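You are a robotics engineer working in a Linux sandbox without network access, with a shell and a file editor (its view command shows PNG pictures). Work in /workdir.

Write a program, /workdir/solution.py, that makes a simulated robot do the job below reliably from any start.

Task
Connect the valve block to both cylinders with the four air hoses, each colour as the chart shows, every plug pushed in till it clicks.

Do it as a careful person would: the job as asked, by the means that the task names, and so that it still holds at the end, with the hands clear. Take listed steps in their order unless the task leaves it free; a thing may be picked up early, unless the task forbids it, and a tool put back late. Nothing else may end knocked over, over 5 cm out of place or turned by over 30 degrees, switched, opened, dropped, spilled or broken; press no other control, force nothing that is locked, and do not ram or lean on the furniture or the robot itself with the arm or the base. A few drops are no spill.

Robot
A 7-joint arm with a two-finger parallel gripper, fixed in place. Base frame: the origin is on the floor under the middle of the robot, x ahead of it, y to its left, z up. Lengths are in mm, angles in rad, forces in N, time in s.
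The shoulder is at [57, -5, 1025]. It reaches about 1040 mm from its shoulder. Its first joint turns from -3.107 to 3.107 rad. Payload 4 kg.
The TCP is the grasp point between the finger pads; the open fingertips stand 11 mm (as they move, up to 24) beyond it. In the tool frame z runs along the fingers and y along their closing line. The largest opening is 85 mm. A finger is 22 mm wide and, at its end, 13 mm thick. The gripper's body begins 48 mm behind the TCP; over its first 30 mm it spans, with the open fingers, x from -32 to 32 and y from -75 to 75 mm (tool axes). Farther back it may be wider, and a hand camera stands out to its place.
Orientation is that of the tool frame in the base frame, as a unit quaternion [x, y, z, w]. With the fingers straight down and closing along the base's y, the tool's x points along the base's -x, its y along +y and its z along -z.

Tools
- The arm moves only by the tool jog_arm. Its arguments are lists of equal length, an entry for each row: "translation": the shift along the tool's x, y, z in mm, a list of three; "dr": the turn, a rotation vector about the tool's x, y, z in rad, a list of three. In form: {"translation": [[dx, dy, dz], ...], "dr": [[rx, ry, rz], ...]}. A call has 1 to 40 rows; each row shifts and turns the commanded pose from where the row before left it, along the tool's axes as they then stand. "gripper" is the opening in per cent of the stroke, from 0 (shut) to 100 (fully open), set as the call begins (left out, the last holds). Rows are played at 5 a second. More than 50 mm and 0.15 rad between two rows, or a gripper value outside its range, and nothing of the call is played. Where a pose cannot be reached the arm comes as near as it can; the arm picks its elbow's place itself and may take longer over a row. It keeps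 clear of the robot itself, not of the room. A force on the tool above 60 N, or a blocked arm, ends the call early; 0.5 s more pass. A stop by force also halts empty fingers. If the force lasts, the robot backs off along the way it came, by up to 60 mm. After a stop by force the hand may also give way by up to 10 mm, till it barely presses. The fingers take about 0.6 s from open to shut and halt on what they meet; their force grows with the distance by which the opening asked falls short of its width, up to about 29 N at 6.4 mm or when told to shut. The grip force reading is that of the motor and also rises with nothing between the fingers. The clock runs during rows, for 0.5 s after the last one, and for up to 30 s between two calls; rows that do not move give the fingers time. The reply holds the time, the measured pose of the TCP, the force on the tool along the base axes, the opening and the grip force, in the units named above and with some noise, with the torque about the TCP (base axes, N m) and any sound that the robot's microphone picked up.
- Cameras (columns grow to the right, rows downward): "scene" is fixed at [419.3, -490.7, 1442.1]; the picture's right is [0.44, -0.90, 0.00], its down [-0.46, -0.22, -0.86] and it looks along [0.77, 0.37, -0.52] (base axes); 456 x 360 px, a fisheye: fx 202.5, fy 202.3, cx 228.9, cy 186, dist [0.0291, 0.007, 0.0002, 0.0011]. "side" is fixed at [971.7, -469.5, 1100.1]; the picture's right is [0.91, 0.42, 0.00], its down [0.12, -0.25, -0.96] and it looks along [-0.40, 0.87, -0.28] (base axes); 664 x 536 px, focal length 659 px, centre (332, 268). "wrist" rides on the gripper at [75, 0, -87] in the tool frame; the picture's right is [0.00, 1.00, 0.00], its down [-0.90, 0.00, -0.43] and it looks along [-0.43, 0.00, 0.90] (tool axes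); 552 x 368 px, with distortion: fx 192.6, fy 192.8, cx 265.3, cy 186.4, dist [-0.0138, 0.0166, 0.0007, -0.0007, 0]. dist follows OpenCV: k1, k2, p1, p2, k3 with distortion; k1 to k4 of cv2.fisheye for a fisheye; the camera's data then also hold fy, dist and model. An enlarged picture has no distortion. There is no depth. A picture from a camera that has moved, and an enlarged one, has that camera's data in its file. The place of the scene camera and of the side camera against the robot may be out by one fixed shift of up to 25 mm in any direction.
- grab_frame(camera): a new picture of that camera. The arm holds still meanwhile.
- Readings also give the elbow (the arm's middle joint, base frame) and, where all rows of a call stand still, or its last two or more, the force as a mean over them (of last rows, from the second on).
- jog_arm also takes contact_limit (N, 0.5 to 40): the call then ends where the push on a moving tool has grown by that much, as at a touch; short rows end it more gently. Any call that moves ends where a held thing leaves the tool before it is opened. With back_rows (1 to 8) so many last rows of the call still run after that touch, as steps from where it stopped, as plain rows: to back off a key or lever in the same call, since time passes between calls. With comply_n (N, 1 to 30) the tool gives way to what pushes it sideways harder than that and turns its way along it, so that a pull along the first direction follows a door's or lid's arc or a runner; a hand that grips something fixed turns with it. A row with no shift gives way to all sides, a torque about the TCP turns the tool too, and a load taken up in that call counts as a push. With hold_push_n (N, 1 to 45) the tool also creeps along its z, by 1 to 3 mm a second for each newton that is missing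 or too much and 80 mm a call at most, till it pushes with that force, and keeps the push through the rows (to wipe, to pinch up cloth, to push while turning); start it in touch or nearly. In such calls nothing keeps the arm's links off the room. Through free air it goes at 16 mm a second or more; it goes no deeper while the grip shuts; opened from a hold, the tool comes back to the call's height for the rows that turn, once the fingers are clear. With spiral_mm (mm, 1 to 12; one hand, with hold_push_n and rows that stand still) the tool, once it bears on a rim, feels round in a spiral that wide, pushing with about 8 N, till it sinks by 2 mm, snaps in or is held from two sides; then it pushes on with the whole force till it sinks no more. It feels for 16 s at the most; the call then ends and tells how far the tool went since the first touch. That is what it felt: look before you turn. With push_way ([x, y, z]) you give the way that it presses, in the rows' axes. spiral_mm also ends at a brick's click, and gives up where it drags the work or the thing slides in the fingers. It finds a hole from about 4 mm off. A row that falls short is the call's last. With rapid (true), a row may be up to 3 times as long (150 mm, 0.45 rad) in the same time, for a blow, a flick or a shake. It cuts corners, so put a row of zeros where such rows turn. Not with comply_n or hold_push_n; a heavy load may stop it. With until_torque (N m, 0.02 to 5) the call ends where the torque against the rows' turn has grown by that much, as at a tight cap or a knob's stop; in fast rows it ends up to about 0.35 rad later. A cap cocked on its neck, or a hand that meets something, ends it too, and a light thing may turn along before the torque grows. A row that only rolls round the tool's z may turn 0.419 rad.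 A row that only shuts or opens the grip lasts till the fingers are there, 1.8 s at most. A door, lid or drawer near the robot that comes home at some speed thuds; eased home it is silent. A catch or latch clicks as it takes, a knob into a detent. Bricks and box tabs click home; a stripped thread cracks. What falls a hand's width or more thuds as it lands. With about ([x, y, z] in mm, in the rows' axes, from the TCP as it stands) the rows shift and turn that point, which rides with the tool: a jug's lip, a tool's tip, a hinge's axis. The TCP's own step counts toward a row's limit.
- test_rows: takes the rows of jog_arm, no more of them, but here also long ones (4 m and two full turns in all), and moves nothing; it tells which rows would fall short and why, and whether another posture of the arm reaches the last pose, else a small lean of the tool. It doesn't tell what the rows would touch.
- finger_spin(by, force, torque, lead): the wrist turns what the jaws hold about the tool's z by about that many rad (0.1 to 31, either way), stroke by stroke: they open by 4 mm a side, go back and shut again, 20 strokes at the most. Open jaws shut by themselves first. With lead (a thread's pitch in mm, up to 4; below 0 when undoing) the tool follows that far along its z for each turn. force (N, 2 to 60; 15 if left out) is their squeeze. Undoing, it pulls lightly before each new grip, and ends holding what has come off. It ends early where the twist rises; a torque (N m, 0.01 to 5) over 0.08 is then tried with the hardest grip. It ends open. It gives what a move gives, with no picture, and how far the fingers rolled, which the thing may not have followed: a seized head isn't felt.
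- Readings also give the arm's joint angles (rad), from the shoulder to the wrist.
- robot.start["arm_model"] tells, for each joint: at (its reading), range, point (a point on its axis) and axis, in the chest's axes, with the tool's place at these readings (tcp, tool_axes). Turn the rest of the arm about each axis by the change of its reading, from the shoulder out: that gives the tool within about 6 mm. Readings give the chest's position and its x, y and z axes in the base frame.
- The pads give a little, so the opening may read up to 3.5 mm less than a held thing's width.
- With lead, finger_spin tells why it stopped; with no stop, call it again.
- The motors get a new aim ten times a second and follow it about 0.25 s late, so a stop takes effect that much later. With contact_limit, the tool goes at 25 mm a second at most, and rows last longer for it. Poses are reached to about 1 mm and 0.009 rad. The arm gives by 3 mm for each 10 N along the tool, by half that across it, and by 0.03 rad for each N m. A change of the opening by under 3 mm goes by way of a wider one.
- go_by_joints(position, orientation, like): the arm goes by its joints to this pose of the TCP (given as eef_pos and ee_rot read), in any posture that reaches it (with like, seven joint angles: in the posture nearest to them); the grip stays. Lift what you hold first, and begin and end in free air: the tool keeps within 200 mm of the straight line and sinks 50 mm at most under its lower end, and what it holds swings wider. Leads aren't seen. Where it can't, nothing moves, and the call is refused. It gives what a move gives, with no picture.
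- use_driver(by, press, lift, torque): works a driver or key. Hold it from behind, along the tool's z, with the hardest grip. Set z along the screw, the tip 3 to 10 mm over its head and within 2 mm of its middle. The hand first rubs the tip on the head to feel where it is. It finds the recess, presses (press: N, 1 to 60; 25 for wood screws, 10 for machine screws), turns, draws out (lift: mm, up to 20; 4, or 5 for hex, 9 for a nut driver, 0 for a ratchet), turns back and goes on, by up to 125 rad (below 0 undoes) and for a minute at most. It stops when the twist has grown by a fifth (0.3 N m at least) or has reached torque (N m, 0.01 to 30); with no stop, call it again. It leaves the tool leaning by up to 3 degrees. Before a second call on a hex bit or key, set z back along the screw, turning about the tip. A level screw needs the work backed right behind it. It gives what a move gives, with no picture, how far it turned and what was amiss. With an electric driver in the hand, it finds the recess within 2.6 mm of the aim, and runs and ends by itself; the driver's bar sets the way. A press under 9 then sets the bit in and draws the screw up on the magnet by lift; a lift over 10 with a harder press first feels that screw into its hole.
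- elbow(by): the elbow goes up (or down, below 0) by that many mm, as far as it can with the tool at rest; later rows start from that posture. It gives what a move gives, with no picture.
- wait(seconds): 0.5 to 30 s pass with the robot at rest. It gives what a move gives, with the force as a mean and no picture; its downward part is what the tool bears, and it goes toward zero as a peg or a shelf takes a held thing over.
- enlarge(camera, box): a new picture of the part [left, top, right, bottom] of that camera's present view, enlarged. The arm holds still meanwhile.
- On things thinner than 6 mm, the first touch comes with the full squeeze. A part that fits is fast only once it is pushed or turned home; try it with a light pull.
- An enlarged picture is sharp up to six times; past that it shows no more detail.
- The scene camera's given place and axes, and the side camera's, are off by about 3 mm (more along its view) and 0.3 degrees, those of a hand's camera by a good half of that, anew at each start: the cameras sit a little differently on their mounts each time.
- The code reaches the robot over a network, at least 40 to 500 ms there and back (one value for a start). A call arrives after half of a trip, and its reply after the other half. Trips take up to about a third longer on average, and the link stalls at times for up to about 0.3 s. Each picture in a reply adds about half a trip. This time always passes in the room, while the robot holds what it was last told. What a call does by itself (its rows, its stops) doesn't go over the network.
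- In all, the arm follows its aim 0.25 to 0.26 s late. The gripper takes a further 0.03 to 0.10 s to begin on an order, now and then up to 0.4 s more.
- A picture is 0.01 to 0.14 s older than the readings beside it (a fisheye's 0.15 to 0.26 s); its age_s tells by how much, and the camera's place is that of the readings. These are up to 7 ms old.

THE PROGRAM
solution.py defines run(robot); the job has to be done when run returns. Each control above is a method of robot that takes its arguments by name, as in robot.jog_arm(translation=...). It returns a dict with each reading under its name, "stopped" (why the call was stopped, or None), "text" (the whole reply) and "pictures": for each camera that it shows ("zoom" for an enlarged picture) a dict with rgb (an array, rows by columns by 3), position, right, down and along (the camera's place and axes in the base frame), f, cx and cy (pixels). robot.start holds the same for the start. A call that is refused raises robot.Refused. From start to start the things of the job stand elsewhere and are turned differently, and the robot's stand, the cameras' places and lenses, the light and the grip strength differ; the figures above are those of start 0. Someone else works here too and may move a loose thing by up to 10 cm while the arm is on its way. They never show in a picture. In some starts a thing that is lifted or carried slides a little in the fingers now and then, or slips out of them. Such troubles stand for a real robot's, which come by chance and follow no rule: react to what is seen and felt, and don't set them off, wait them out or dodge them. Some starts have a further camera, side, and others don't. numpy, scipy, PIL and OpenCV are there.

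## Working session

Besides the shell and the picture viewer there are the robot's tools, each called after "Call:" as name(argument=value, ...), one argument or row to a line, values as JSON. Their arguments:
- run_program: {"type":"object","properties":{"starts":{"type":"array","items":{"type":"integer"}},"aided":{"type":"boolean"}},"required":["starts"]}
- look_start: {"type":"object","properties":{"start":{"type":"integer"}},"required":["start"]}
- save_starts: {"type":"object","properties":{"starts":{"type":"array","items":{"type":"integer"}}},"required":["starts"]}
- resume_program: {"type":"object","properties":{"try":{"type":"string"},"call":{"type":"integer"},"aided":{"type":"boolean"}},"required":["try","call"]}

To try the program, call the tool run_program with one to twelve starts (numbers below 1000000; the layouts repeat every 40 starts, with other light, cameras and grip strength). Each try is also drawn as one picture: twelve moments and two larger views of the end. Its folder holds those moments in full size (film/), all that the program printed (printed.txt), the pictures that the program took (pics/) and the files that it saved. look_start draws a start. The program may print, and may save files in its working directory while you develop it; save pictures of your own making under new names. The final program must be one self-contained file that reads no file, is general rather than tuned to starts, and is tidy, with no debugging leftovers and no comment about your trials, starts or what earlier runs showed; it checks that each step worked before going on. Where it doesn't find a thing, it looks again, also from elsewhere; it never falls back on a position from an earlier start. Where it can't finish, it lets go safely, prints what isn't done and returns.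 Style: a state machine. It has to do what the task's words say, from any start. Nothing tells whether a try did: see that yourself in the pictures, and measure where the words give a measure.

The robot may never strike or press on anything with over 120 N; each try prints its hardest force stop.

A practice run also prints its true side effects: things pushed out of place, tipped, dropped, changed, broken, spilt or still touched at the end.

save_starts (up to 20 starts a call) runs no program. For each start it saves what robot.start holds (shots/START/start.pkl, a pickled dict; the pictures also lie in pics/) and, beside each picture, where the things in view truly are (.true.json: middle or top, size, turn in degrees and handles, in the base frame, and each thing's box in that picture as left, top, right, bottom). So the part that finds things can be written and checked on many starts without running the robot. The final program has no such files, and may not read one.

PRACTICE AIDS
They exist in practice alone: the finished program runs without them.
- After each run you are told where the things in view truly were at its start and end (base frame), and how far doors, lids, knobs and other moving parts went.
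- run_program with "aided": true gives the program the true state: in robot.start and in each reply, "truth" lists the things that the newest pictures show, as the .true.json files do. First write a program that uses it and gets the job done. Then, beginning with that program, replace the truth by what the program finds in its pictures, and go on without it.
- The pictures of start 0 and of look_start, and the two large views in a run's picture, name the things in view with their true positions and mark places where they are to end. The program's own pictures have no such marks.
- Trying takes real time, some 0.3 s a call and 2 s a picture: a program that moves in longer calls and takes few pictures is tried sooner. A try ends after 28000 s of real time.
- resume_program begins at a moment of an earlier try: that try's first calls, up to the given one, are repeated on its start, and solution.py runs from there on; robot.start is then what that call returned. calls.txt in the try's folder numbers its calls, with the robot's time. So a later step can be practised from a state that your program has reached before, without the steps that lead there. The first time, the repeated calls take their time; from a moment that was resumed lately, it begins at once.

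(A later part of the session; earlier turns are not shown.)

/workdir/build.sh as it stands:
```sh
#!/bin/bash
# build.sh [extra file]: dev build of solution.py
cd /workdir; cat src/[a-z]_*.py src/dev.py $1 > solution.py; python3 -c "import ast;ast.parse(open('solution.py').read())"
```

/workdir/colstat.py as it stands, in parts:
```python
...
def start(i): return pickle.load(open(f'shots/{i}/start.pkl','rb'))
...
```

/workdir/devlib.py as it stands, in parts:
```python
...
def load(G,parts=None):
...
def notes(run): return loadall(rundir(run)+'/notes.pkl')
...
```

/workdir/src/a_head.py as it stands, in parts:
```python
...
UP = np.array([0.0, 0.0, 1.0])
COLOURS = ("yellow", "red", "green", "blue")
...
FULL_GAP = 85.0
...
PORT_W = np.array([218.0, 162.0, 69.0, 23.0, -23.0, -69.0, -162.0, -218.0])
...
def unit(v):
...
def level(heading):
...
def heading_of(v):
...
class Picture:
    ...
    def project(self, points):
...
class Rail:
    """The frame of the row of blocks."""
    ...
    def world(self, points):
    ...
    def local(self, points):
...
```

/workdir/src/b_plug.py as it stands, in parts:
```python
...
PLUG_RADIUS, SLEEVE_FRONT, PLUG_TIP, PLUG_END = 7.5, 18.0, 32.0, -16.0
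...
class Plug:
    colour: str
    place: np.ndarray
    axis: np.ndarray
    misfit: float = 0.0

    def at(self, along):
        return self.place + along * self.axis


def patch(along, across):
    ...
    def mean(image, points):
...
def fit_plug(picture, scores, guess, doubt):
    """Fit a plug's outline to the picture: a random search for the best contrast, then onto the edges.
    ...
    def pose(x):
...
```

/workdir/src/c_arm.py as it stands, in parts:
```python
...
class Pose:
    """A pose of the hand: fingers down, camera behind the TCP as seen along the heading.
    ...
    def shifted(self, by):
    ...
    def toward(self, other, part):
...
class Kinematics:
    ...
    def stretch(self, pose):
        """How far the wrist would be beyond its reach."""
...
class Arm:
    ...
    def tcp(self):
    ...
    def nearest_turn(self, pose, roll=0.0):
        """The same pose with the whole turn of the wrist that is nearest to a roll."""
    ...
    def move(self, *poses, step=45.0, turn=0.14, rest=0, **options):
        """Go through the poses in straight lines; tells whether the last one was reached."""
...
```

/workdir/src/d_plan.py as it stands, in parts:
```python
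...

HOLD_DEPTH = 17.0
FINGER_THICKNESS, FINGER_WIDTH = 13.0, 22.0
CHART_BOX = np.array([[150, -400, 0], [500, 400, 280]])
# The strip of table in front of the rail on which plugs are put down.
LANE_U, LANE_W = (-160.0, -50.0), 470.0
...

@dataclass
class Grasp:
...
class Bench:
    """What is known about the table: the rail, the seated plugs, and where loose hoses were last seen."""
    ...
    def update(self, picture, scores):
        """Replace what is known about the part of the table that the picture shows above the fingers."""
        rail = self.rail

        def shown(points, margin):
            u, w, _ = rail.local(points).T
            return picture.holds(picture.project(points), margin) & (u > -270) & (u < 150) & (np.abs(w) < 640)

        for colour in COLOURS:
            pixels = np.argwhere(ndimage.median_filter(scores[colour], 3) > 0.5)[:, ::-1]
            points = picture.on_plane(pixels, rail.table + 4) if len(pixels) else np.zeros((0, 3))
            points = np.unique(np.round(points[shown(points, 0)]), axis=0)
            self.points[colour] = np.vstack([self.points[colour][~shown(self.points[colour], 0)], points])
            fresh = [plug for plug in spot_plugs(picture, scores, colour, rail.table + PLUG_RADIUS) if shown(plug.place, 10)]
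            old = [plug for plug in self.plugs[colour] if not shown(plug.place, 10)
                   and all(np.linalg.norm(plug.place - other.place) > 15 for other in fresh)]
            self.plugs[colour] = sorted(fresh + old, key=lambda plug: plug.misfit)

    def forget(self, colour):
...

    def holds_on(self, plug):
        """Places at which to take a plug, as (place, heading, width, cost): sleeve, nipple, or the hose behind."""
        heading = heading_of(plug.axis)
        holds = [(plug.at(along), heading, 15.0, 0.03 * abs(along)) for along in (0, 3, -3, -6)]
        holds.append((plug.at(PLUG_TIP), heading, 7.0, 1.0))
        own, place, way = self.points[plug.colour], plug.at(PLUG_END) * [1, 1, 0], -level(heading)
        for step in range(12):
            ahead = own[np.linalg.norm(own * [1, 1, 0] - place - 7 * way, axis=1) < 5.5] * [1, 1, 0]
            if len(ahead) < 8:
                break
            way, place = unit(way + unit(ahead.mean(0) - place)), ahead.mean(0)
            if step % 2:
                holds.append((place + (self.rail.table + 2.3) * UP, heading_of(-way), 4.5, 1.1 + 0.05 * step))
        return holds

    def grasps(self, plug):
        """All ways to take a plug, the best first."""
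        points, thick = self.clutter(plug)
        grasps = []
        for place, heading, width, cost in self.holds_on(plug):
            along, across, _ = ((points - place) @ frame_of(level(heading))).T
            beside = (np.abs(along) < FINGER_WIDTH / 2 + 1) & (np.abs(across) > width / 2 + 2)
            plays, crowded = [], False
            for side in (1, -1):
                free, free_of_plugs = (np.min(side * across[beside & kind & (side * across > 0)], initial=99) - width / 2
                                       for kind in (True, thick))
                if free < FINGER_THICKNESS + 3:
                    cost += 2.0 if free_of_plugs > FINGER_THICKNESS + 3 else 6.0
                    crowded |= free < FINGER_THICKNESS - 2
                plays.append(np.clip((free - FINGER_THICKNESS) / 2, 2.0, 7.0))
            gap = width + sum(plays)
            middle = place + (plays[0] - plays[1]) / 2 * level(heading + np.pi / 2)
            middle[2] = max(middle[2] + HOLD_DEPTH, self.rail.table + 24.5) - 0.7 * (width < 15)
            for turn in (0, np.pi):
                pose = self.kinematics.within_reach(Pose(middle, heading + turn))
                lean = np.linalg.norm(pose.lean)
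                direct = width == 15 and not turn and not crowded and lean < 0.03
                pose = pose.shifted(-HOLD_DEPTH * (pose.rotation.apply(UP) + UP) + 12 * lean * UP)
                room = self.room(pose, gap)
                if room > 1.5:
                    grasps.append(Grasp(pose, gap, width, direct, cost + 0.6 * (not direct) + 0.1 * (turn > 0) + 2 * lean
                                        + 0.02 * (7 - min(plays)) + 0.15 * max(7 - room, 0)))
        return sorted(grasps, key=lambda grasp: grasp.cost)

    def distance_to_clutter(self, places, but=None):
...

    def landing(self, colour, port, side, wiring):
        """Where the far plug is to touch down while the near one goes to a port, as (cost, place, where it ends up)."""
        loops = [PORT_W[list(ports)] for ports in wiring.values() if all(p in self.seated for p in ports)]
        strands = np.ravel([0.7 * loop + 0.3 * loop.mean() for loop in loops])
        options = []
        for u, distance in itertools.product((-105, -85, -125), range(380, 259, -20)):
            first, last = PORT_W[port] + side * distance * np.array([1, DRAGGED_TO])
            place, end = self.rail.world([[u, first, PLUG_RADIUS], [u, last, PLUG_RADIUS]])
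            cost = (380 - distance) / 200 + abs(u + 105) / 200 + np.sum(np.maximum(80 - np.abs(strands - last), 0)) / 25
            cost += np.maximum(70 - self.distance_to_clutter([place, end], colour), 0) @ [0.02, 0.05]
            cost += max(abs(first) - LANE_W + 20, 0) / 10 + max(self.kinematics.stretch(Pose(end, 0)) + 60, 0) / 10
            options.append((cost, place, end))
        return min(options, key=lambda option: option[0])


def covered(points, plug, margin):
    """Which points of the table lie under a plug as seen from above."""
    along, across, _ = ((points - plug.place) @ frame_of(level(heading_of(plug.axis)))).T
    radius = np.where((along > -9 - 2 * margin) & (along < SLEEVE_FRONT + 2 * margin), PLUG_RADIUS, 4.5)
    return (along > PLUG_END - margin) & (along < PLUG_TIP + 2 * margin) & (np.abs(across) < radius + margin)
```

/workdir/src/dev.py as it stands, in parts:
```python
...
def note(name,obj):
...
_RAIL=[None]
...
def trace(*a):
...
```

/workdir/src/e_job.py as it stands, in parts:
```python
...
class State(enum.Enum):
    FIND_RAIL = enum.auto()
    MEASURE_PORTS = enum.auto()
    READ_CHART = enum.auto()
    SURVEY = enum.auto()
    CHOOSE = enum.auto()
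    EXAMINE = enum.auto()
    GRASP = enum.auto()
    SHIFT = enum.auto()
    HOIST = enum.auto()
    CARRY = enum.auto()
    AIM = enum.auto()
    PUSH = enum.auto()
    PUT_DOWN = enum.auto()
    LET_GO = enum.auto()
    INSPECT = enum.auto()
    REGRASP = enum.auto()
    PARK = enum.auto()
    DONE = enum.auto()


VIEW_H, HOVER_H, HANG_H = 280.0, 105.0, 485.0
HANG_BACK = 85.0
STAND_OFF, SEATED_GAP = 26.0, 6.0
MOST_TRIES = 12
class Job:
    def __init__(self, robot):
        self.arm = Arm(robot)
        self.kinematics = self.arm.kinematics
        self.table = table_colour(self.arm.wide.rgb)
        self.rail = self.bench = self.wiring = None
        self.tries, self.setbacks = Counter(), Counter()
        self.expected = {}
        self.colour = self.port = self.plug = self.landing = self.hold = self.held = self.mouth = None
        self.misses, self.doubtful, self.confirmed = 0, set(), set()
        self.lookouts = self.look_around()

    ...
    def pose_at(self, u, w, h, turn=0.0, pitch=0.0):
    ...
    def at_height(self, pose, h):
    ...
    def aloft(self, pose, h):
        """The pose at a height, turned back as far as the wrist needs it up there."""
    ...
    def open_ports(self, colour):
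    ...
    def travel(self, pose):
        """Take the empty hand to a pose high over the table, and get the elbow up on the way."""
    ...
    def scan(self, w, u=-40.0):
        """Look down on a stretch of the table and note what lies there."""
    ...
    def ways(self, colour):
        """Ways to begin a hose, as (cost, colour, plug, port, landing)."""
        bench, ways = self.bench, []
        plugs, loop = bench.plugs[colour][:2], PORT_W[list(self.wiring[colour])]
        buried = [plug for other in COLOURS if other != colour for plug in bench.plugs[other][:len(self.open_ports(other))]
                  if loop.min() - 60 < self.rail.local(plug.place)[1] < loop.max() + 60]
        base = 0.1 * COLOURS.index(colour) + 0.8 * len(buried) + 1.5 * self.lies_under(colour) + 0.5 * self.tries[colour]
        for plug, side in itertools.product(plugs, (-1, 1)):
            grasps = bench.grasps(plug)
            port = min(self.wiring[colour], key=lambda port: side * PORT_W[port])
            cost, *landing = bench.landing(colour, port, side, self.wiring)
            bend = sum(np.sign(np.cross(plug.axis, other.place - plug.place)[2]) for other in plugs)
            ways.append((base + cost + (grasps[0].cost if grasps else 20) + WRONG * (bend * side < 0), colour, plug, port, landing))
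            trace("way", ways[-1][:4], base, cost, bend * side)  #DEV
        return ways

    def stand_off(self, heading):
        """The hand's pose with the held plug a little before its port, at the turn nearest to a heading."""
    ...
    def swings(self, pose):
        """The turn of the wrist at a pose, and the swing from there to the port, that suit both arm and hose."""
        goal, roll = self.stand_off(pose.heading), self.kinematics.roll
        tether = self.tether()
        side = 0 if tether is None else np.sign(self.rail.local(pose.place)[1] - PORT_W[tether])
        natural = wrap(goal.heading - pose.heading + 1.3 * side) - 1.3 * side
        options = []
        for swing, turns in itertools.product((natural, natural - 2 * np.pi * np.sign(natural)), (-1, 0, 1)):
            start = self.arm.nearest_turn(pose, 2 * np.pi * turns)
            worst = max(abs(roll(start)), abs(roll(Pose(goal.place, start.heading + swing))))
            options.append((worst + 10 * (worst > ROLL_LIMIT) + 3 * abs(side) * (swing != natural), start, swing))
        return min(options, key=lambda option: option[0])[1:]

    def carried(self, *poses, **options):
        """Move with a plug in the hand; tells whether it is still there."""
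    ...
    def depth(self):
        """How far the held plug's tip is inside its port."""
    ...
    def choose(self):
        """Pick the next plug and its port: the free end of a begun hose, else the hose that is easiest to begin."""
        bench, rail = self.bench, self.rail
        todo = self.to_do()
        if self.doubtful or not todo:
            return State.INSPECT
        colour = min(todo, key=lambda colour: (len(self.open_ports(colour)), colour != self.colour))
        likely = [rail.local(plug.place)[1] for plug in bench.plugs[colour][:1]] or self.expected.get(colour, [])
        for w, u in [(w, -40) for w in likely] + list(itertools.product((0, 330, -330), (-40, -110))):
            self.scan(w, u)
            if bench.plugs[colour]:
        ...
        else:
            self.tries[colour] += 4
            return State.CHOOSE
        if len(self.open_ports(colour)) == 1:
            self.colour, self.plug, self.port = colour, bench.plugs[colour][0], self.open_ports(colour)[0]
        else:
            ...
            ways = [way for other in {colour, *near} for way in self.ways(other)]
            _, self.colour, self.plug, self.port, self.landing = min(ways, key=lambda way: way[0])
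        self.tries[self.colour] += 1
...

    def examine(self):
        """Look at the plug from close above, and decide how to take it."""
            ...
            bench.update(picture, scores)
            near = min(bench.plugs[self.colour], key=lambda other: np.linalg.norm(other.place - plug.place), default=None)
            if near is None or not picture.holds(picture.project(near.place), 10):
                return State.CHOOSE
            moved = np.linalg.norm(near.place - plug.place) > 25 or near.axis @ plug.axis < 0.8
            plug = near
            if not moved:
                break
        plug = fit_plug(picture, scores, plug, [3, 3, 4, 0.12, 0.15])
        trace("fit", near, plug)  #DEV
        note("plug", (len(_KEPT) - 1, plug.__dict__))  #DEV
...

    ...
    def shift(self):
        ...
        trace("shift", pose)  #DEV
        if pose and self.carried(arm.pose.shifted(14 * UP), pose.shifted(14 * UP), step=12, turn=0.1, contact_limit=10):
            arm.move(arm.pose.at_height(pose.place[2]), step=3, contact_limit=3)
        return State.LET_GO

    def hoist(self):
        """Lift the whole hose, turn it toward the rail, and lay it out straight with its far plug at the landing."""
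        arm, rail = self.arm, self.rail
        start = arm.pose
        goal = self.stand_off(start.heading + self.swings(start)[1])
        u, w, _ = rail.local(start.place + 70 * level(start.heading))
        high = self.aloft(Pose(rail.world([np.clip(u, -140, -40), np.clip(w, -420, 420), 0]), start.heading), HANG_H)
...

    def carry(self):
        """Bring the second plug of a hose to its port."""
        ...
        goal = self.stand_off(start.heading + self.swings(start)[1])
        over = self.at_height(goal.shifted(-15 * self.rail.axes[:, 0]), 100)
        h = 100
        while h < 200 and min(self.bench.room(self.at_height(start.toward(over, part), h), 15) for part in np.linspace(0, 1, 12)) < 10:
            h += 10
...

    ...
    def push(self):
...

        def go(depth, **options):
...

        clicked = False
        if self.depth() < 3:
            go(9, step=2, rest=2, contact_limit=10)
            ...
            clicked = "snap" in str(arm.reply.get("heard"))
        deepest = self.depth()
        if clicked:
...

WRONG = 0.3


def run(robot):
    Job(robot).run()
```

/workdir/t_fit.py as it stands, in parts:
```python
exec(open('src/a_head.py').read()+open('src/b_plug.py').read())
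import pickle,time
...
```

```bash
cd /workdir && cat > ed.py <<'E'
def edit(p,*pairs):
    s=open(p).read()
    for a,b in pairs:
        if isinstance(a,tuple):
            i=s.index(a[0]); j=s.index(a[1],i); s=s[:i]+b+s[j:]
        else:
            assert a in s,(p,a)
            s=s.replace(a,b)
    open(p,'w').write(s)
E
python3 - <<'E'
from ed import edit
edit('src/b_plug.py',("    misfit: float = 0.0\n","    misfit: float = 0.0\n    hidden: bool = False\n"))
edit('src/d_plan.py',
(("# The strip of table in front","@dataclass"),'''# The strip of table in front of the rail on which plugs are put down, and the table's edge.
LANE_U, LANE_W, EDGE_U = (-160.0, -50.0), 470.0, -220.0
# A hose is laid out along LAY_U. Its far plug touches down that far to the side of the port, and comes to rest nearer.
LAY_U, TOUCHDOWN, RESTING = -82.0, 340.0, 250.0


'''),
(("    def holds_on(self","    def grasps(self"),'''    def follow(self, colour, place, way):
        """Places along a hose, each with its direction there, from a place onward and across short gaps."""
        own, steps = self.points[colour], []
        place = np.append(place[:2], self.rail.table + HOSE_WIDTH)
        while len(steps) < 70:
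            patches = (own[np.linalg.norm(own - place - reach * way, axis=1) < 3 + reach / 3] for reach in (7, 14, 21, 28))
            ahead = next((patch.mean(0) for patch in patches if len(patch) >= 6), None)
            if ahead is None:
                break
            own = own[np.linalg.norm(own - place, axis=1) > 6]
            way, place = unit((way + unit(ahead - place)) * [1, 1, 0]), ahead
            steps.append((place, way))
        return steps

    def course(self, colour, tether):
        """The visible course of a hose, from the port that holds it, if any."""
        own = self.points[colour]
        if not len(own):
            return []
        anchor = self.rail.world([-60, 0 if tether is None else PORT_W[tether], 0])
        first = own[np.linalg.norm(own - anchor, axis=1).argmin()]
        return max((self.follow(colour, first, level(self.rail.heading + turn)) for turn in (np.pi, 2, -2, 0)), key=len)

    def hidden_plug(self, colour, tether):
        """A plug that doesn't show, taken to be where its hose ends; None if the hose doesn't show either."""
        course = self.course(colour, tether)
        if len(course) < 8:
            return None
        place, way = course[-1][0], unit(course[-1][0] - course[-6][0])
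        return Plug(colour, place - 10 * way, way, hidden=True)

    def holds_on(self, plug):
        """Places at which to take a plug, as (place, heading, width, cost): sleeve, nipple, or the hose behind."""
        heading, holds = heading_of(plug.axis), []
        if not plug.hidden:
            holds += [(plug.at(along), heading, 2 * PLUG_RADIUS, 0.03 * abs(along)) for along in (0, 3, -3, -6)]
            holds.append((plug.at(PLUG_TIP), heading, 7.0, 1.0))
        first = 3 if plug.hidden else 1
        for k, (place, way) in enumerate(self.follow(plug.colour, plug.at(PLUG_END), -level(heading))[first:first + 14:2]):
            holds.append((place - HOSE_WIDTH / 2 * UP, heading_of(-way), HOSE_WIDTH, 1.15 + 0.1 * k))
        return holds

'''),
("HOLD_DEPTH = 17.0\n","HOLD_DEPTH, HOSE_WIDTH = 17.0, 4.5\n"),
("rail.table + 4) if len(pixels)","rail.table + HOSE_WIDTH) if len(pixels)"),
("(u > -270)","(u > EDGE_U - 50)"),
(("    def landing(self","def covered("),'''    def landing_cost(self, colour, port, side, wiring):
        """How badly the far plug would lie if a hose is laid out from a port toward a side."""
        loops = [PORT_W[list(ports)] for ports in wiring.values() if all(p in self.seated for p in ports)]
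        strands = np.ravel([0.7 * loop + 0.3 * loop.mean() for loop in loops])
        first, last = PORT_W[port] + side * np.array([TOUCHDOWN, RESTING])
        places = self.rail.world([[LAY_U, first, 0], [LAY_U - 25, last, 0]])
        return (np.sum(np.maximum(80 - np.abs(strands - last), 0)) / 25
                + np.maximum(70 - self.distance_to_clutter(places, colour), 0) @ [0.02, 0.05]
                + max(self.kinematics.stretch(Pose(places[1], 0)) + 40, 0) / 20)


'''))
edit('src/e_job.py',
("    EXAMINE = enum.auto()\n","    TRACE_HOSE = enum.auto()\n    DRAW_IN = enum.auto()\n    EXAMINE = enum.auto()\n"),
("HANG_BACK = 85.0\n","HANG_BACK = 100.0\n"),
("self.landing = self.hold","self.side = self.hold"),
("as (cost, colour, plug, port, landing)","as (cost, colour, plug, port, side to which it is laid out)"),
("cost, *landing = bench.landing(","cost = bench.landing_cost("),
("+ WRONG * (bend * side < 0), colour, plug, port, landing))","+ (bend * side < 0), colour, plug, port, side))"),
("WRONG = 0.3\n\n\n",""),
("self.port, self.landing = min","self.port, self.side = min"),
("""        tether = self.tether()
        side = 0 if tether is None else np.sign(self.rail.local(pose.place)[1] - PORT_W[tether])
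""","""        if self.tether() is None:
            return self.arm.nearest_turn(pose), 0.0
        side = np.sign(self.rail.local(pose.place)[1] - PORT_W[self.tether()])
"""),
("3 * abs(side) * (swing != natural)","3 * (swing != natural)"),
("""        else:
            self.tries[colour] += 4
            return State.CHOOSE
""","""        else:
            self.colour = colour
            return State.TRACE_HOSE
"""),
("    def examine(self):",'''    def trace_hose(self):
        """Follow a hose whose plug doesn't show to where it ends."""
        colour, tether = self.colour, self.tether()
        if tether is not None:
            self.scan(PORT_W[tether])
        self.plug, self.port = self.bench.hidden_plug(colour, tether), self.open_ports(colour)[0]
        self.tries[colour] += 1 if self.plug else 4
        trace("end", self.plug)  #DEV
        if self.plug is None:
            return State.CHOOSE
        return State.DRAW_IN if tether is not None and self.rail.local(self.plug.place)[0] < EDGE_U + 30 else State.EXAMINE

    def draw_in(self):
        """Draw an end that hangs over the edge back onto the table, with the hose running between the fingers."""
        arm, rail, w0 = self.arm, self.rail, PORT_W[self.tether()]
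        course = rail.local([place for place, _ in self.bench.course(self.colour, self.tether())])
        u, w, _ = course[np.argmax(course[:, 0] < LANE_U[0])]
        paths = {side: [(u, w), (u, w0 + side * 220), (LAY_U, w0 + side * 375)] for side in (1, -1)}

        def cost(side):
            places = rail.world([[*place, 0] for place in np.linspace(paths[side][:2], paths[side][1:], 8).reshape(-1, 2)])
            return (0.5 * np.mean(self.bench.distance_to_clutter(places, self.colour) < 25)
                    + 9 * (abs(paths[side][2][1]) > LANE_W) + self.setbacks[self.colour, side])

        side = min(paths, key=cost)
        self.setbacks[self.colour, side] += 1
        self.expected[self.colour] = [w0 + side * RESTING]
        poses = [arm.nearest_turn(self.pose_at(u, w, 26.5, np.pi)) for u, w in paths[side]]
        self.travel(self.at_height(poses[0], 200))
        arm.move(poses[0].shifted(50 * UP), gripper=100 * 30 / FULL_GAP)
        if arm.move(poses[0], step=4, contact_limit=4) or arm.tcp[2] < poses[0].place[2] + 3:
            arm.move(*poses[1:], step=10, contact_limit=8)
        return State.LET_GO

    def examine(self):'''),
(("            near = min(bench.plugs[self.colour]","            moved = "),'''            near = min(bench.plugs[self.colour], key=lambda other: np.linalg.norm(other.place - plug.place), default=None)
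            if near is None or not picture.holds(picture.project(near.place), 10):
                near = bench.hidden_plug(self.colour, self.tether())
            if near is None or not picture.holds(picture.project(near.place), 10):
                return State.CHOOSE
'''),
("""        plug = fit_plug(picture, scores, plug, [3, 3, 4, 0.12, 0.15])
""","""        if not plug.hidden:
            plug = fit_plug(picture, scores, plug, [3, 3, 4, 0.12, 0.15])
"""),
(("        if pose and self.carried(arm.pose.shifted(14","            arm.move(arm.pose.at_height(pose"),'''        back = -35 * self.plug.hidden * level(heading_of(self.plug.axis))
        if pose and self.carried(arm.pose.shifted(8 * UP), arm.pose.shifted(back + 28 * UP), pose.shifted(28 * UP),
                                 step=12, turn=0.1, contact_limit=8):
'''),
(("        start = arm.pose\n        goal = self.stand_off(start.heading + self.swings(start)[1])\n        u, w, _","    def carry(self):"),'''        start, side, w0 = arm.pose, self.side, PORT_W[self.port]
        u, w, _ = rail.local(start.place + 70 * level(start.heading))
        high = self.aloft(Pose(rail.world([np.clip(u, -140, -40), np.clip(w, -420, 420), 0]), start.heading), HANG_H)
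        low = arm.nearest_turn(Pose(rail.world([LAY_U, w0, CARRY_H]), rail.heading - side * np.pi / 2))
        over = low.shifted(side * (TOUCHDOWN - HANG_BACK) * rail.axes[:, 1])
        across = [self.aloft(high.toward(over, part), HANG_H) for part in (0.25, 0.5, 0.75, 1)]
        down = [self.at_height(over.toward(low, part), CARRY_H + 340 * (1 - part ** 1.6)) for part in np.linspace(0, 1, 7)]
        self.bench.forget(self.colour)
        self.expected[self.colour] = [w]
        if not self.carried(start.shifted(30 * UP), start.toward(high, 0.3).at_height(rail.table + 150), high, step=20):
            return State.LET_GO
        self.expected[self.colour] = [w0 + side * RESTING]
        if (self.carried(*across, step=18, turn=0.1, rest=6) and self.carried(*down, step=18)
                and self.carried(self.at_height(self.stand_off(low.heading + side * np.pi / 2), 85), step=15, turn=0.1)):
            return State.AIM
        return State.LET_GO

'''),
("Lift the whole hose, turn it toward the rail, and lay it out straight with its far plug at the landing.","Lift the whole hose, lay it out straight along the rail, and turn its plug toward the port."),
("VIEW_H, HOVER_H, HANG_H = 280.0, 105.0, 485.0","VIEW_H, HOVER_H, CARRY_H, HANG_H = 280.0, 105.0, 100.0, 485.0"),
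("self.rail.axes[:, 0]), 100)\n        h = 100\n","self.rail.axes[:, 0]), CARRY_H)\n        h = CARRY_H\n"),
(("        clicked = False\n        if self.depth() < 3:","        deepest = self.depth()"),'''        for aim in (9, 14, 19, 23, 27)[int(self.depth() > 3):]:
            go(aim, step=2.5, rest=2, contact_limit=10 if aim == 9 else 20)
            clicked = "snap" in str(arm.reply.get("heard"))
            if aim == 9: trace("depth", self.depth())  #DEV
            if clicked or self.depth() < 3 or arm.force @ inward < -29:
                break
            at_mouth = at_mouth.shifted((arm.force - arm.force @ inward * inward) * [0.2, 0.2, 0.3])
'''),
)
E
grep -n "arm.force - arm.force" src/e_job.py; sed -i 's/(arm.force - arm.force @ inward \* inward)/(arm.force - (arm.force @ inward) * inward)/' src/e_job.py
grep -n -E ' (12[0-4]|35[6-9])\.' runs/015_start28/calls.txt runs/015_start33/calls.txt
cat > mkres.py <<'E'
import sys,pickle
from devlib import *; load(globals())
# mkres.py run 'seated dict' colour  -> res.py: continue a resumed try at CHOOSE
r='runs/'+sys.argv[1]; o,h,c,t=dict(notes(r))['rail']; n=int(sys.argv[1].split('start')[1])%40
open('res.py','w').write('''
def run(robot):
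    robot.start['arm_model']=%r
    robot.start['pictures']=robot.grab_frame(camera='wrist')['pictures']
    job=Job(robot); job.rail=_RAIL[0]=Rail(%r,%r); job.arm.correction=np.array(%r); job.table=np.array(%r)
    note("rail",(job.rail.origin,job.rail.heading,job.arm.correction,job.table))
    job.bench=Bench(job.rail,job.kinematics); job.bench.seated=%s; job.colour=%r
    job.wiring={'yellow': (0, 4), 'red': (1, 2), 'green': (5, 6), 'blue': (3, 7)}
    for c in COLOURS:
        if c!=job.colour: job.tries[c]=99
    job.find_rail=lambda:State.CHOOSE
    job.run()
'''%(pickle.load(open('shots/%d/start.pkl'%n,'rb'))['arm_model'],o.tolist(),float(h),c.tolist(),t.tolist(),sys.argv[2],sys.argv[3]))
E
python3 mkres.py 015_start28 "{0:'yellow'}" yellow; ./build.sh res.py
```

```text
432:            at_mouth = at_mouth.shifted((arm.force - arm.force @ inward * inward) * [0.2, 0.2, 0.3])
runs/015_start28/calls.txt:48:48 120.2 s jog_arm
runs/015_start28/calls.txt:49:49 121.5 s jog_arm
runs/015_start28/calls.txt:50:50 123.1 s jog_arm
runs/015_start28/calls.txt:51:51 124.5 s jog_arm
runs/015_start28/calls.txt:164:164 356.5 s jog_arm
runs/015_start28/calls.txt:165:165 357.7 s jog_arm
runs/015_start28/calls.txt:166:166 359.8 s jog_arm
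runs/015_start33/calls.txt:148:148 357.5 s jog_arm
runs/015_start33/calls.txt:149:149 358.9 s jog_arm
```

```bash
cd /workdir && ls && cat build.sh && cat res.py && wc -l src/*.py && cat src/a_head.py
```

```text
arm0.py
build.sh
colstat.py
devlib.py
ed.py
exp.py
exp2.py
kin0.py
land.py
lib0.py
ls.py
mkres.py
pics
pst.py
pv.py
res.py
runs
sheet.py
shots
show.py
solution.py
src
start0
t1.py
t10.py
t2.py
t3.py
t4.py
t5.py
t6.py
t7.py
t8.py
t9.py
t_fit.py
t_rail.py
t_rail2.py
tmp
tri.py
#!/bin/bash
# build.sh [extra file]: dev build of solution.py
cd /workdir; cat src/[a-z]_*.py src/dev.py $1 > solution.py; python3 -c "import ast;ast.parse(open('solution.py').read())"

def run(robot):
    robot.start['arm_model']={'at': [-0.5215, 0.44104, -1.23587, 1.40534, 0.41486, 1.58144, 2.46423], 'range': [[-3.05433, 3.05433], [-2.19911, 2.19911], [-3.05433, 3.05433], [0.03491, 2.53073], [-3.05433, 3.05433], [-2.04204, 2.04204], [-3.05433, 3.05433]], 'point': [[60.0, 0.0, -128.4], [57.3, -4.7, 0.0], [132.0, -54.9, 190.2], [206.2, -95.2, 383.1], [365.0, 40.0, 387.8], [447.4, 106.5, 389.0], [447.3, 106.6, 221.5]], 'axis': [[0.0, 0.0, 1.0], [0.4982, 0.867, 0.0], [-0.3701, 0.2127, -0.9043], [-0.5767, 0.7105, 0.4032], [-0.7793, -0.6265, -0.0106], [-0.6266, 0.7794, 0.0001], [0.0001, 0.0, 1.0]], 'slides': [False, False, False, False, False, False, False], 'tcp': [447.3, 106.6, 79.5], 'tool_axes': [[-1.0, 0.0002, 0.0001], [0.0002, 1.0, 0.0], [-0.0001, 0.0, -1.0]]}
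    robot.start['pictures']=robot.grab_frame(camera='wrist')['pictures']
    job=Job(robot); job.rail=_RAIL[0]=Rail([499.9183927633446, -71.41290791985816, 740.3201461513859],0.0007541030911915134); job.arm.correction=np.array([-1.4014677117694103, -0.19734466687341737, 0.8733330085613766, 0.0005718965928962174, 0.0032859232275762973, -0.00040756859858896347]); job.table=np.array([188.0, 172.0, 147.0])
    note("rail",(job.rail.origin,job.rail.heading,job.arm.correction,job.table))
    job.bench=Bench(job.rail,job.kinematics); job.bench.seated={0:'yellow'}; job.colour='yellow'
    job.wiring={'yellow': (0, 4), 'red': (1, 2), 'green': (5, 6), 'blue': (3, 7)}
    for c in COLOURS:
        if c!=job.colour: job.tries[c]=99
    job.find_rail=lambda:State.CHOOSE
    job.run()
  231 src/a_head.py
  216 src/b_plug.py
  229 src/c_arm.py
  200 src/d_plan.py
   29 src/dev.py
  527 src/e_job.py
 1432 total
"""Connect a valve block to two air cylinders with four coloured hoses, as a chart shows.

Everything is found with the hand camera. Lengths are in mm, angles in rad, forces in N.
The three blocks stand in a row, the rail. Rail coordinates are (u, w, h): u into the
ports, w to the left along the row, h above the table.
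"""
import copy
import enum
import itertools
from collections import Counter
from dataclasses import dataclass, field

import cv2
import numpy as np
from scipy import ndimage
from scipy.optimize import least_squares
from scipy.spatial import cKDTree
from scipy.spatial.transform import Rotation

UP = np.array([0.0, 0.0, 1.0])
COLOURS = ("yellow", "red", "green", "blue")

# The arm and its hand.
FINGERS_DOWN = Rotation.from_quat([0, 1, 0, 0])
FULL_GAP = 85.0
REACH_MARGIN, BEND_MARGIN = 14.0, 0.27
# How far the wrist can roll: by its last joint alone, and low over the table, where the elbow helps.
JOINT_ROLL, ROLL_LIMIT = 2.8, np.pi + 0.8

# The rail: ports from left to right, as they also stand on the chart.
PORT_NAMES = ("GRIPPER OPEN", "GRIPPER SHUT", "VALVE 1", "VALVE 2", "VALVE 3", "VALVE 4",
              "STAGE UP", "STAGE DOWN")
PORT_W = np.array([218.0, 162.0, 69.0, 23.0, -23.0, -69.0, -162.0, -218.0])
PORT_H, BORE_RADIUS = 40.5, 4.2
BUTTON_U, BUTTON_H, BUTTON_PITCH = 31.0, 101.5, 46.0
# Its solid parts as boxes (lowest corner, highest corner): blocks, what stands on them, base plates, ports.
RAIL_BOXES = np.array([[[17, -97, 0], [67, 97, 77]], [[17, 140, 0], [67, 240, 77]], [[17, -240, 0], [67, -140, 77]],
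                       [[21, -85, 77], [62, 85, 104]], [[31, 160, 77], [53, 220, 116]], [[16, -214, 77], [64, -166, 107]],
                       [[9, -260, 0], [75, 260, 7]]]
                      + [[[0, w - 10.5, PORT_H - 10.5], [17, w + 10.5, PORT_H + 10.5]] for w in PORT_W])


def wrap(angle):
    return (angle + np.pi) % (2 * np.pi) - np.pi


def unit(v):
    return v / np.linalg.norm(v, axis=-1, keepdims=True)


def level(heading):
    return np.array([np.cos(heading), np.sin(heading), 0.0])


def heading_of(v):
    return float(np.arctan2(v[1], v[0]))


# ---------------------------------------------------------------- pictures

class Picture:
    """A picture with its camera model."""

    def __init__(self, data):
        self.rgb = data["rgb"]
        self.origin = np.array(data["position"], float)
        self.axes = Rotation.from_matrix(np.column_stack([data["right"], data["down"], data["along"]])).as_matrix()
        self.matrix = np.array([[data["f"], 0, data["cx"]], [0, data.get("fy", data["f"]), data["cy"]], [0, 0, 1.0]])
        self.dist = np.array(data.get("dist", np.zeros(5)), float)
        self.size = np.array(self.rgb.shape[1::-1])

    def placed(self, origin, axes):
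        other = copy.copy(self)
        other.origin, other.axes = origin, axes
        return other

    def corrected(self, correction):
        """The picture with its camera shifted and turned along its own axes."""
        return self.placed(self.origin + self.axes @ correction[:3], self.axes @ cv2.Rodrigues(correction[3:])[0])

    def rays(self, pixels):
        pixels = np.asarray(pixels, float).reshape(-1, 1, 2)
        flat = cv2.undistortPointsIter(pixels, self.matrix, self.dist, None, None, (3, 20, 1e-6)).reshape(-1, 2)
        return unit(np.column_stack([flat, np.ones(len(flat))]) @ self.axes.T)

    def on_plane(self, pixels, z):
        rays = self.rays(pixels)
        return self.origin + rays * ((z - self.origin[2]) / rays[:, 2:])

    def project(self, points):
        local = (np.asarray(points, float) - self.origin) @ self.axes
        depth = np.maximum(local[..., 2], 1e-3)
        x, y = np.clip(local[..., 0] / depth, -3, 3), np.clip(local[..., 1] / depth, -3, 3)
        k1, k2, p1, p2, k3 = self.dist
        r2 = x * x + y * y
        scale = 1 + r2 * (k1 + r2 * (k2 + r2 * k3))
        bent = np.stack([x * scale + 2 * p1 * x * y + p2 * (r2 + 2 * x * x),
                         y * scale + 2 * p2 * x * y + p1 * (r2 + 2 * y * y)], axis=-1)
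        return bent * np.diag(self.matrix)[:2] + self.matrix[:2, 2]

    def holds(self, pixels, margin=0):
        return np.all((pixels >= margin) & (pixels <= self.size - 1 - margin), axis=-1)


def table_colour(rgb):
    """The colour of the largest light area, which is the table top."""
    pixels = rgb[::3, ::3].reshape(-1, 3).astype(float)
    bright = pixels.sum(1)
    light = pixels[bright >= np.percentile(bright, 60)]
    warmth = (light[:, 0] - light[:, 2]) / light.sum(1)
    low, high = np.percentile(warmth, [45, 90])
    return np.median(light[(warmth >= low) & (warmth <= high)], axis=0)


def colour_scores(rgb, table):
    """For each hose colour a picture that is 0 on the table and about 1 on that colour."""
    r, g, b = np.moveaxis(rgb.astype(np.float32) / table.astype(np.float32), -1, 0)
    top = np.maximum(np.maximum(r, g), b) + 0.08
    return {"red": (r - g - 2 * np.maximum(g - b - 0.03, 0)) / top / 0.53,
            "green": (g - r - 2 * np.maximum(b - 0.85 * g, 0)) / top / 0.5,
            "blue": (b - np.maximum(r, g)) / top / 0.45,
            "yellow": (g - b - 2 * np.maximum(g - r, 0)) / top / 0.5}


def blobs(mask, weight=None):
    """Middles (column, row) and areas of the patches of a mask."""
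    labels, count = ndimage.label(mask, np.ones((3, 3)))
    if not count:
        return np.zeros((0, 2)), np.zeros(0)
    index = np.arange(1, count + 1)
    middles = ndimage.center_of_mass(mask if weight is None else weight, labels, index)
    return np.array(middles)[:, ::-1], ndimage.sum(mask, labels, index)


def corners(box):
    return np.array(list(itertools.product(*np.transpose(box))), float)


class Rail:
    """The frame of the row of blocks."""

    def __init__(self, origin, heading):
        self.origin, self.heading = np.array(origin, float), heading
        self.axes = Rotation.from_rotvec(heading * UP).as_matrix()
        self.table = self.origin[2]
        self.ports = self.world(np.column_stack([np.zeros(8), PORT_W, np.full(8, PORT_H)]))

    def world(self, points):
        return np.asarray(points, float) @ self.axes.T + self.origin

    def local(self, points):
        return (np.asarray(points, float) - self.origin) @ self.axes

    def silhouette(self, picture, boxes):
        """The part of a picture that these boxes cover."""
        mask = np.zeros(picture.rgb.shape[:2], np.uint8)
        for box in boxes:
            pieces = np.linspace(box[0, 1], box[1, 1], int((box[1, 1] - box[0, 1]) / 60) + 2)
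            for w0, w1 in zip(pieces, pieces[1:]):
                points = self.world(corners([[box[0, 0], w0, box[0, 2]], [box[1, 0], w1, box[1, 2]]]))
                if np.all(unit(points - picture.origin) @ picture.axes[:, 2] > 0.35):
                    cv2.fillConvexPoly(mask, cv2.convexHull(picture.project(points).round().astype(np.int32)), 1)
        return mask > 0


def find_rail(picture):
    """The rail, from four orange buttons on dark coils with brass ports below; None if they don't show."""
    table = table_colour(picture.rgb)
    r, g, b = np.moveaxis(picture.rgb / table, -1, 0)
    orange = (r - g) * (b > 0.5 * g) * (ndimage.median_filter(g, size=13) < 0.55)
    spots, areas = blobs(orange > 0.13, orange)
    rays = picture.rays(spots[np.argsort(-areas)[:40]]) if len(spots) >= 4 else np.zeros((0, 3))
    rays = rays[rays[:, 2] < -0.25]
    flat = rays[:, :2] / -rays[:, 2:]
    brass = ndimage.maximum_filter(colour_scores(picture.rgb, table)["yellow"], size=5) > 0.5
    best, most = None, 3
    for first, last in itertools.combinations(flat, 2):
        drop = 3 * BUTTON_PITCH / np.linalg.norm(last - first)
        row = first + np.outer([1 / 3, 2 / 3], last - first)
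        if not 100 < drop < 550 or drop * np.linalg.norm(row[:, None] - flat, axis=2).min(1).max() > 3:
            continue
        middle = picture.origin + drop * np.append((first + last) / 2, -1)
        heading = heading_of(last - first) + np.pi / 2
        heading = wrap(heading + np.pi * (level(heading) @ middle < 0))
        rail = Rail(middle - BUTTON_U * level(heading) - BUTTON_H * UP, heading)
        pixels = picture.project(rail.ports + 6 * level(heading))
        count = sum(brass[int(v), int(u)] for u, v in pixels[picture.holds(pixels)])
        if count > most:
            best, most = rail, count
    return best


def find_bores(picture, table, rail, search=12.0):
    """The middles of the ports' bores in a picture, by port index: dark discs in brass rings."""
    brass = np.clip(colour_scores(picture.rgb, table)["yellow"], 0, 0.7)
    pitch, size = 0.25, 7.5
    radius = np.hypot(*np.meshgrid(*[np.arange(-size, size + pitch, pitch)] * 2))
    template = np.clip(radius - BORE_RADIUS, -0.6, 0.6).astype(np.float32)
    steps = np.arange(-search - size, search + size + pitch, pitch)
    face = np.stack([np.zeros((len(steps),) * 2), *np.meshgrid(steps, steps)], axis=-1) @ rail.axes.T
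    found = {}
    for index, port in enumerate(rail.ports):
        if not picture.holds(picture.project(port), 15):
            continue
        pixels = picture.project(port + face).astype(np.float32)
        match = cv2.matchTemplate(cv2.remap(brass, pixels, None, cv2.INTER_LINEAR), template, cv2.TM_CCOEFF_NORMED)
        if 0.8 < match.max() < 0.98:
            peak = np.array(ndimage.center_of_mass(np.maximum(match - match.max() + 0.05, 0)))
            h, w = peak * pitch - search
            found[index] = picture.project(port + rail.axes @ [0, w, h])
            trace('bore', index, float(match.max()), w, h)  #DEV
    return found


def fit_rail(rail, sightings):
    """The rail and the camera's mounting error, from (picture, bores) pairs taken from different sides."""
    def model(x):
        return Rail(rail.origin + x[:3], rail.heading + x[3])

    def misses(x):
        ports, result = model(x).ports, []
        for picture, bores in sightings:
            for port, pixel in bores.items():
                scale = np.linalg.norm(ports[port] - picture.origin) / picture.matrix[0, 0]
                result.append(scale * (picture.corrected(x[4:]).project(ports[port]) - pixel))
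        return np.ravel(result)

    doubt = np.array([2, 2, 2, 0.004, 0.004, 0.004])
    x = least_squares(lambda y: np.append(misses(y), 0.15 * y[4:] / doubt), np.zeros(10), loss="soft_l1", f_scale=0.3,
                      x_scale=[1, 1, 1, 0.005, 1, 1, 1, 0.005, 0.005, 0.005]).x
    return model(x), x[4:], float(np.median(np.abs(misses(x))))
```

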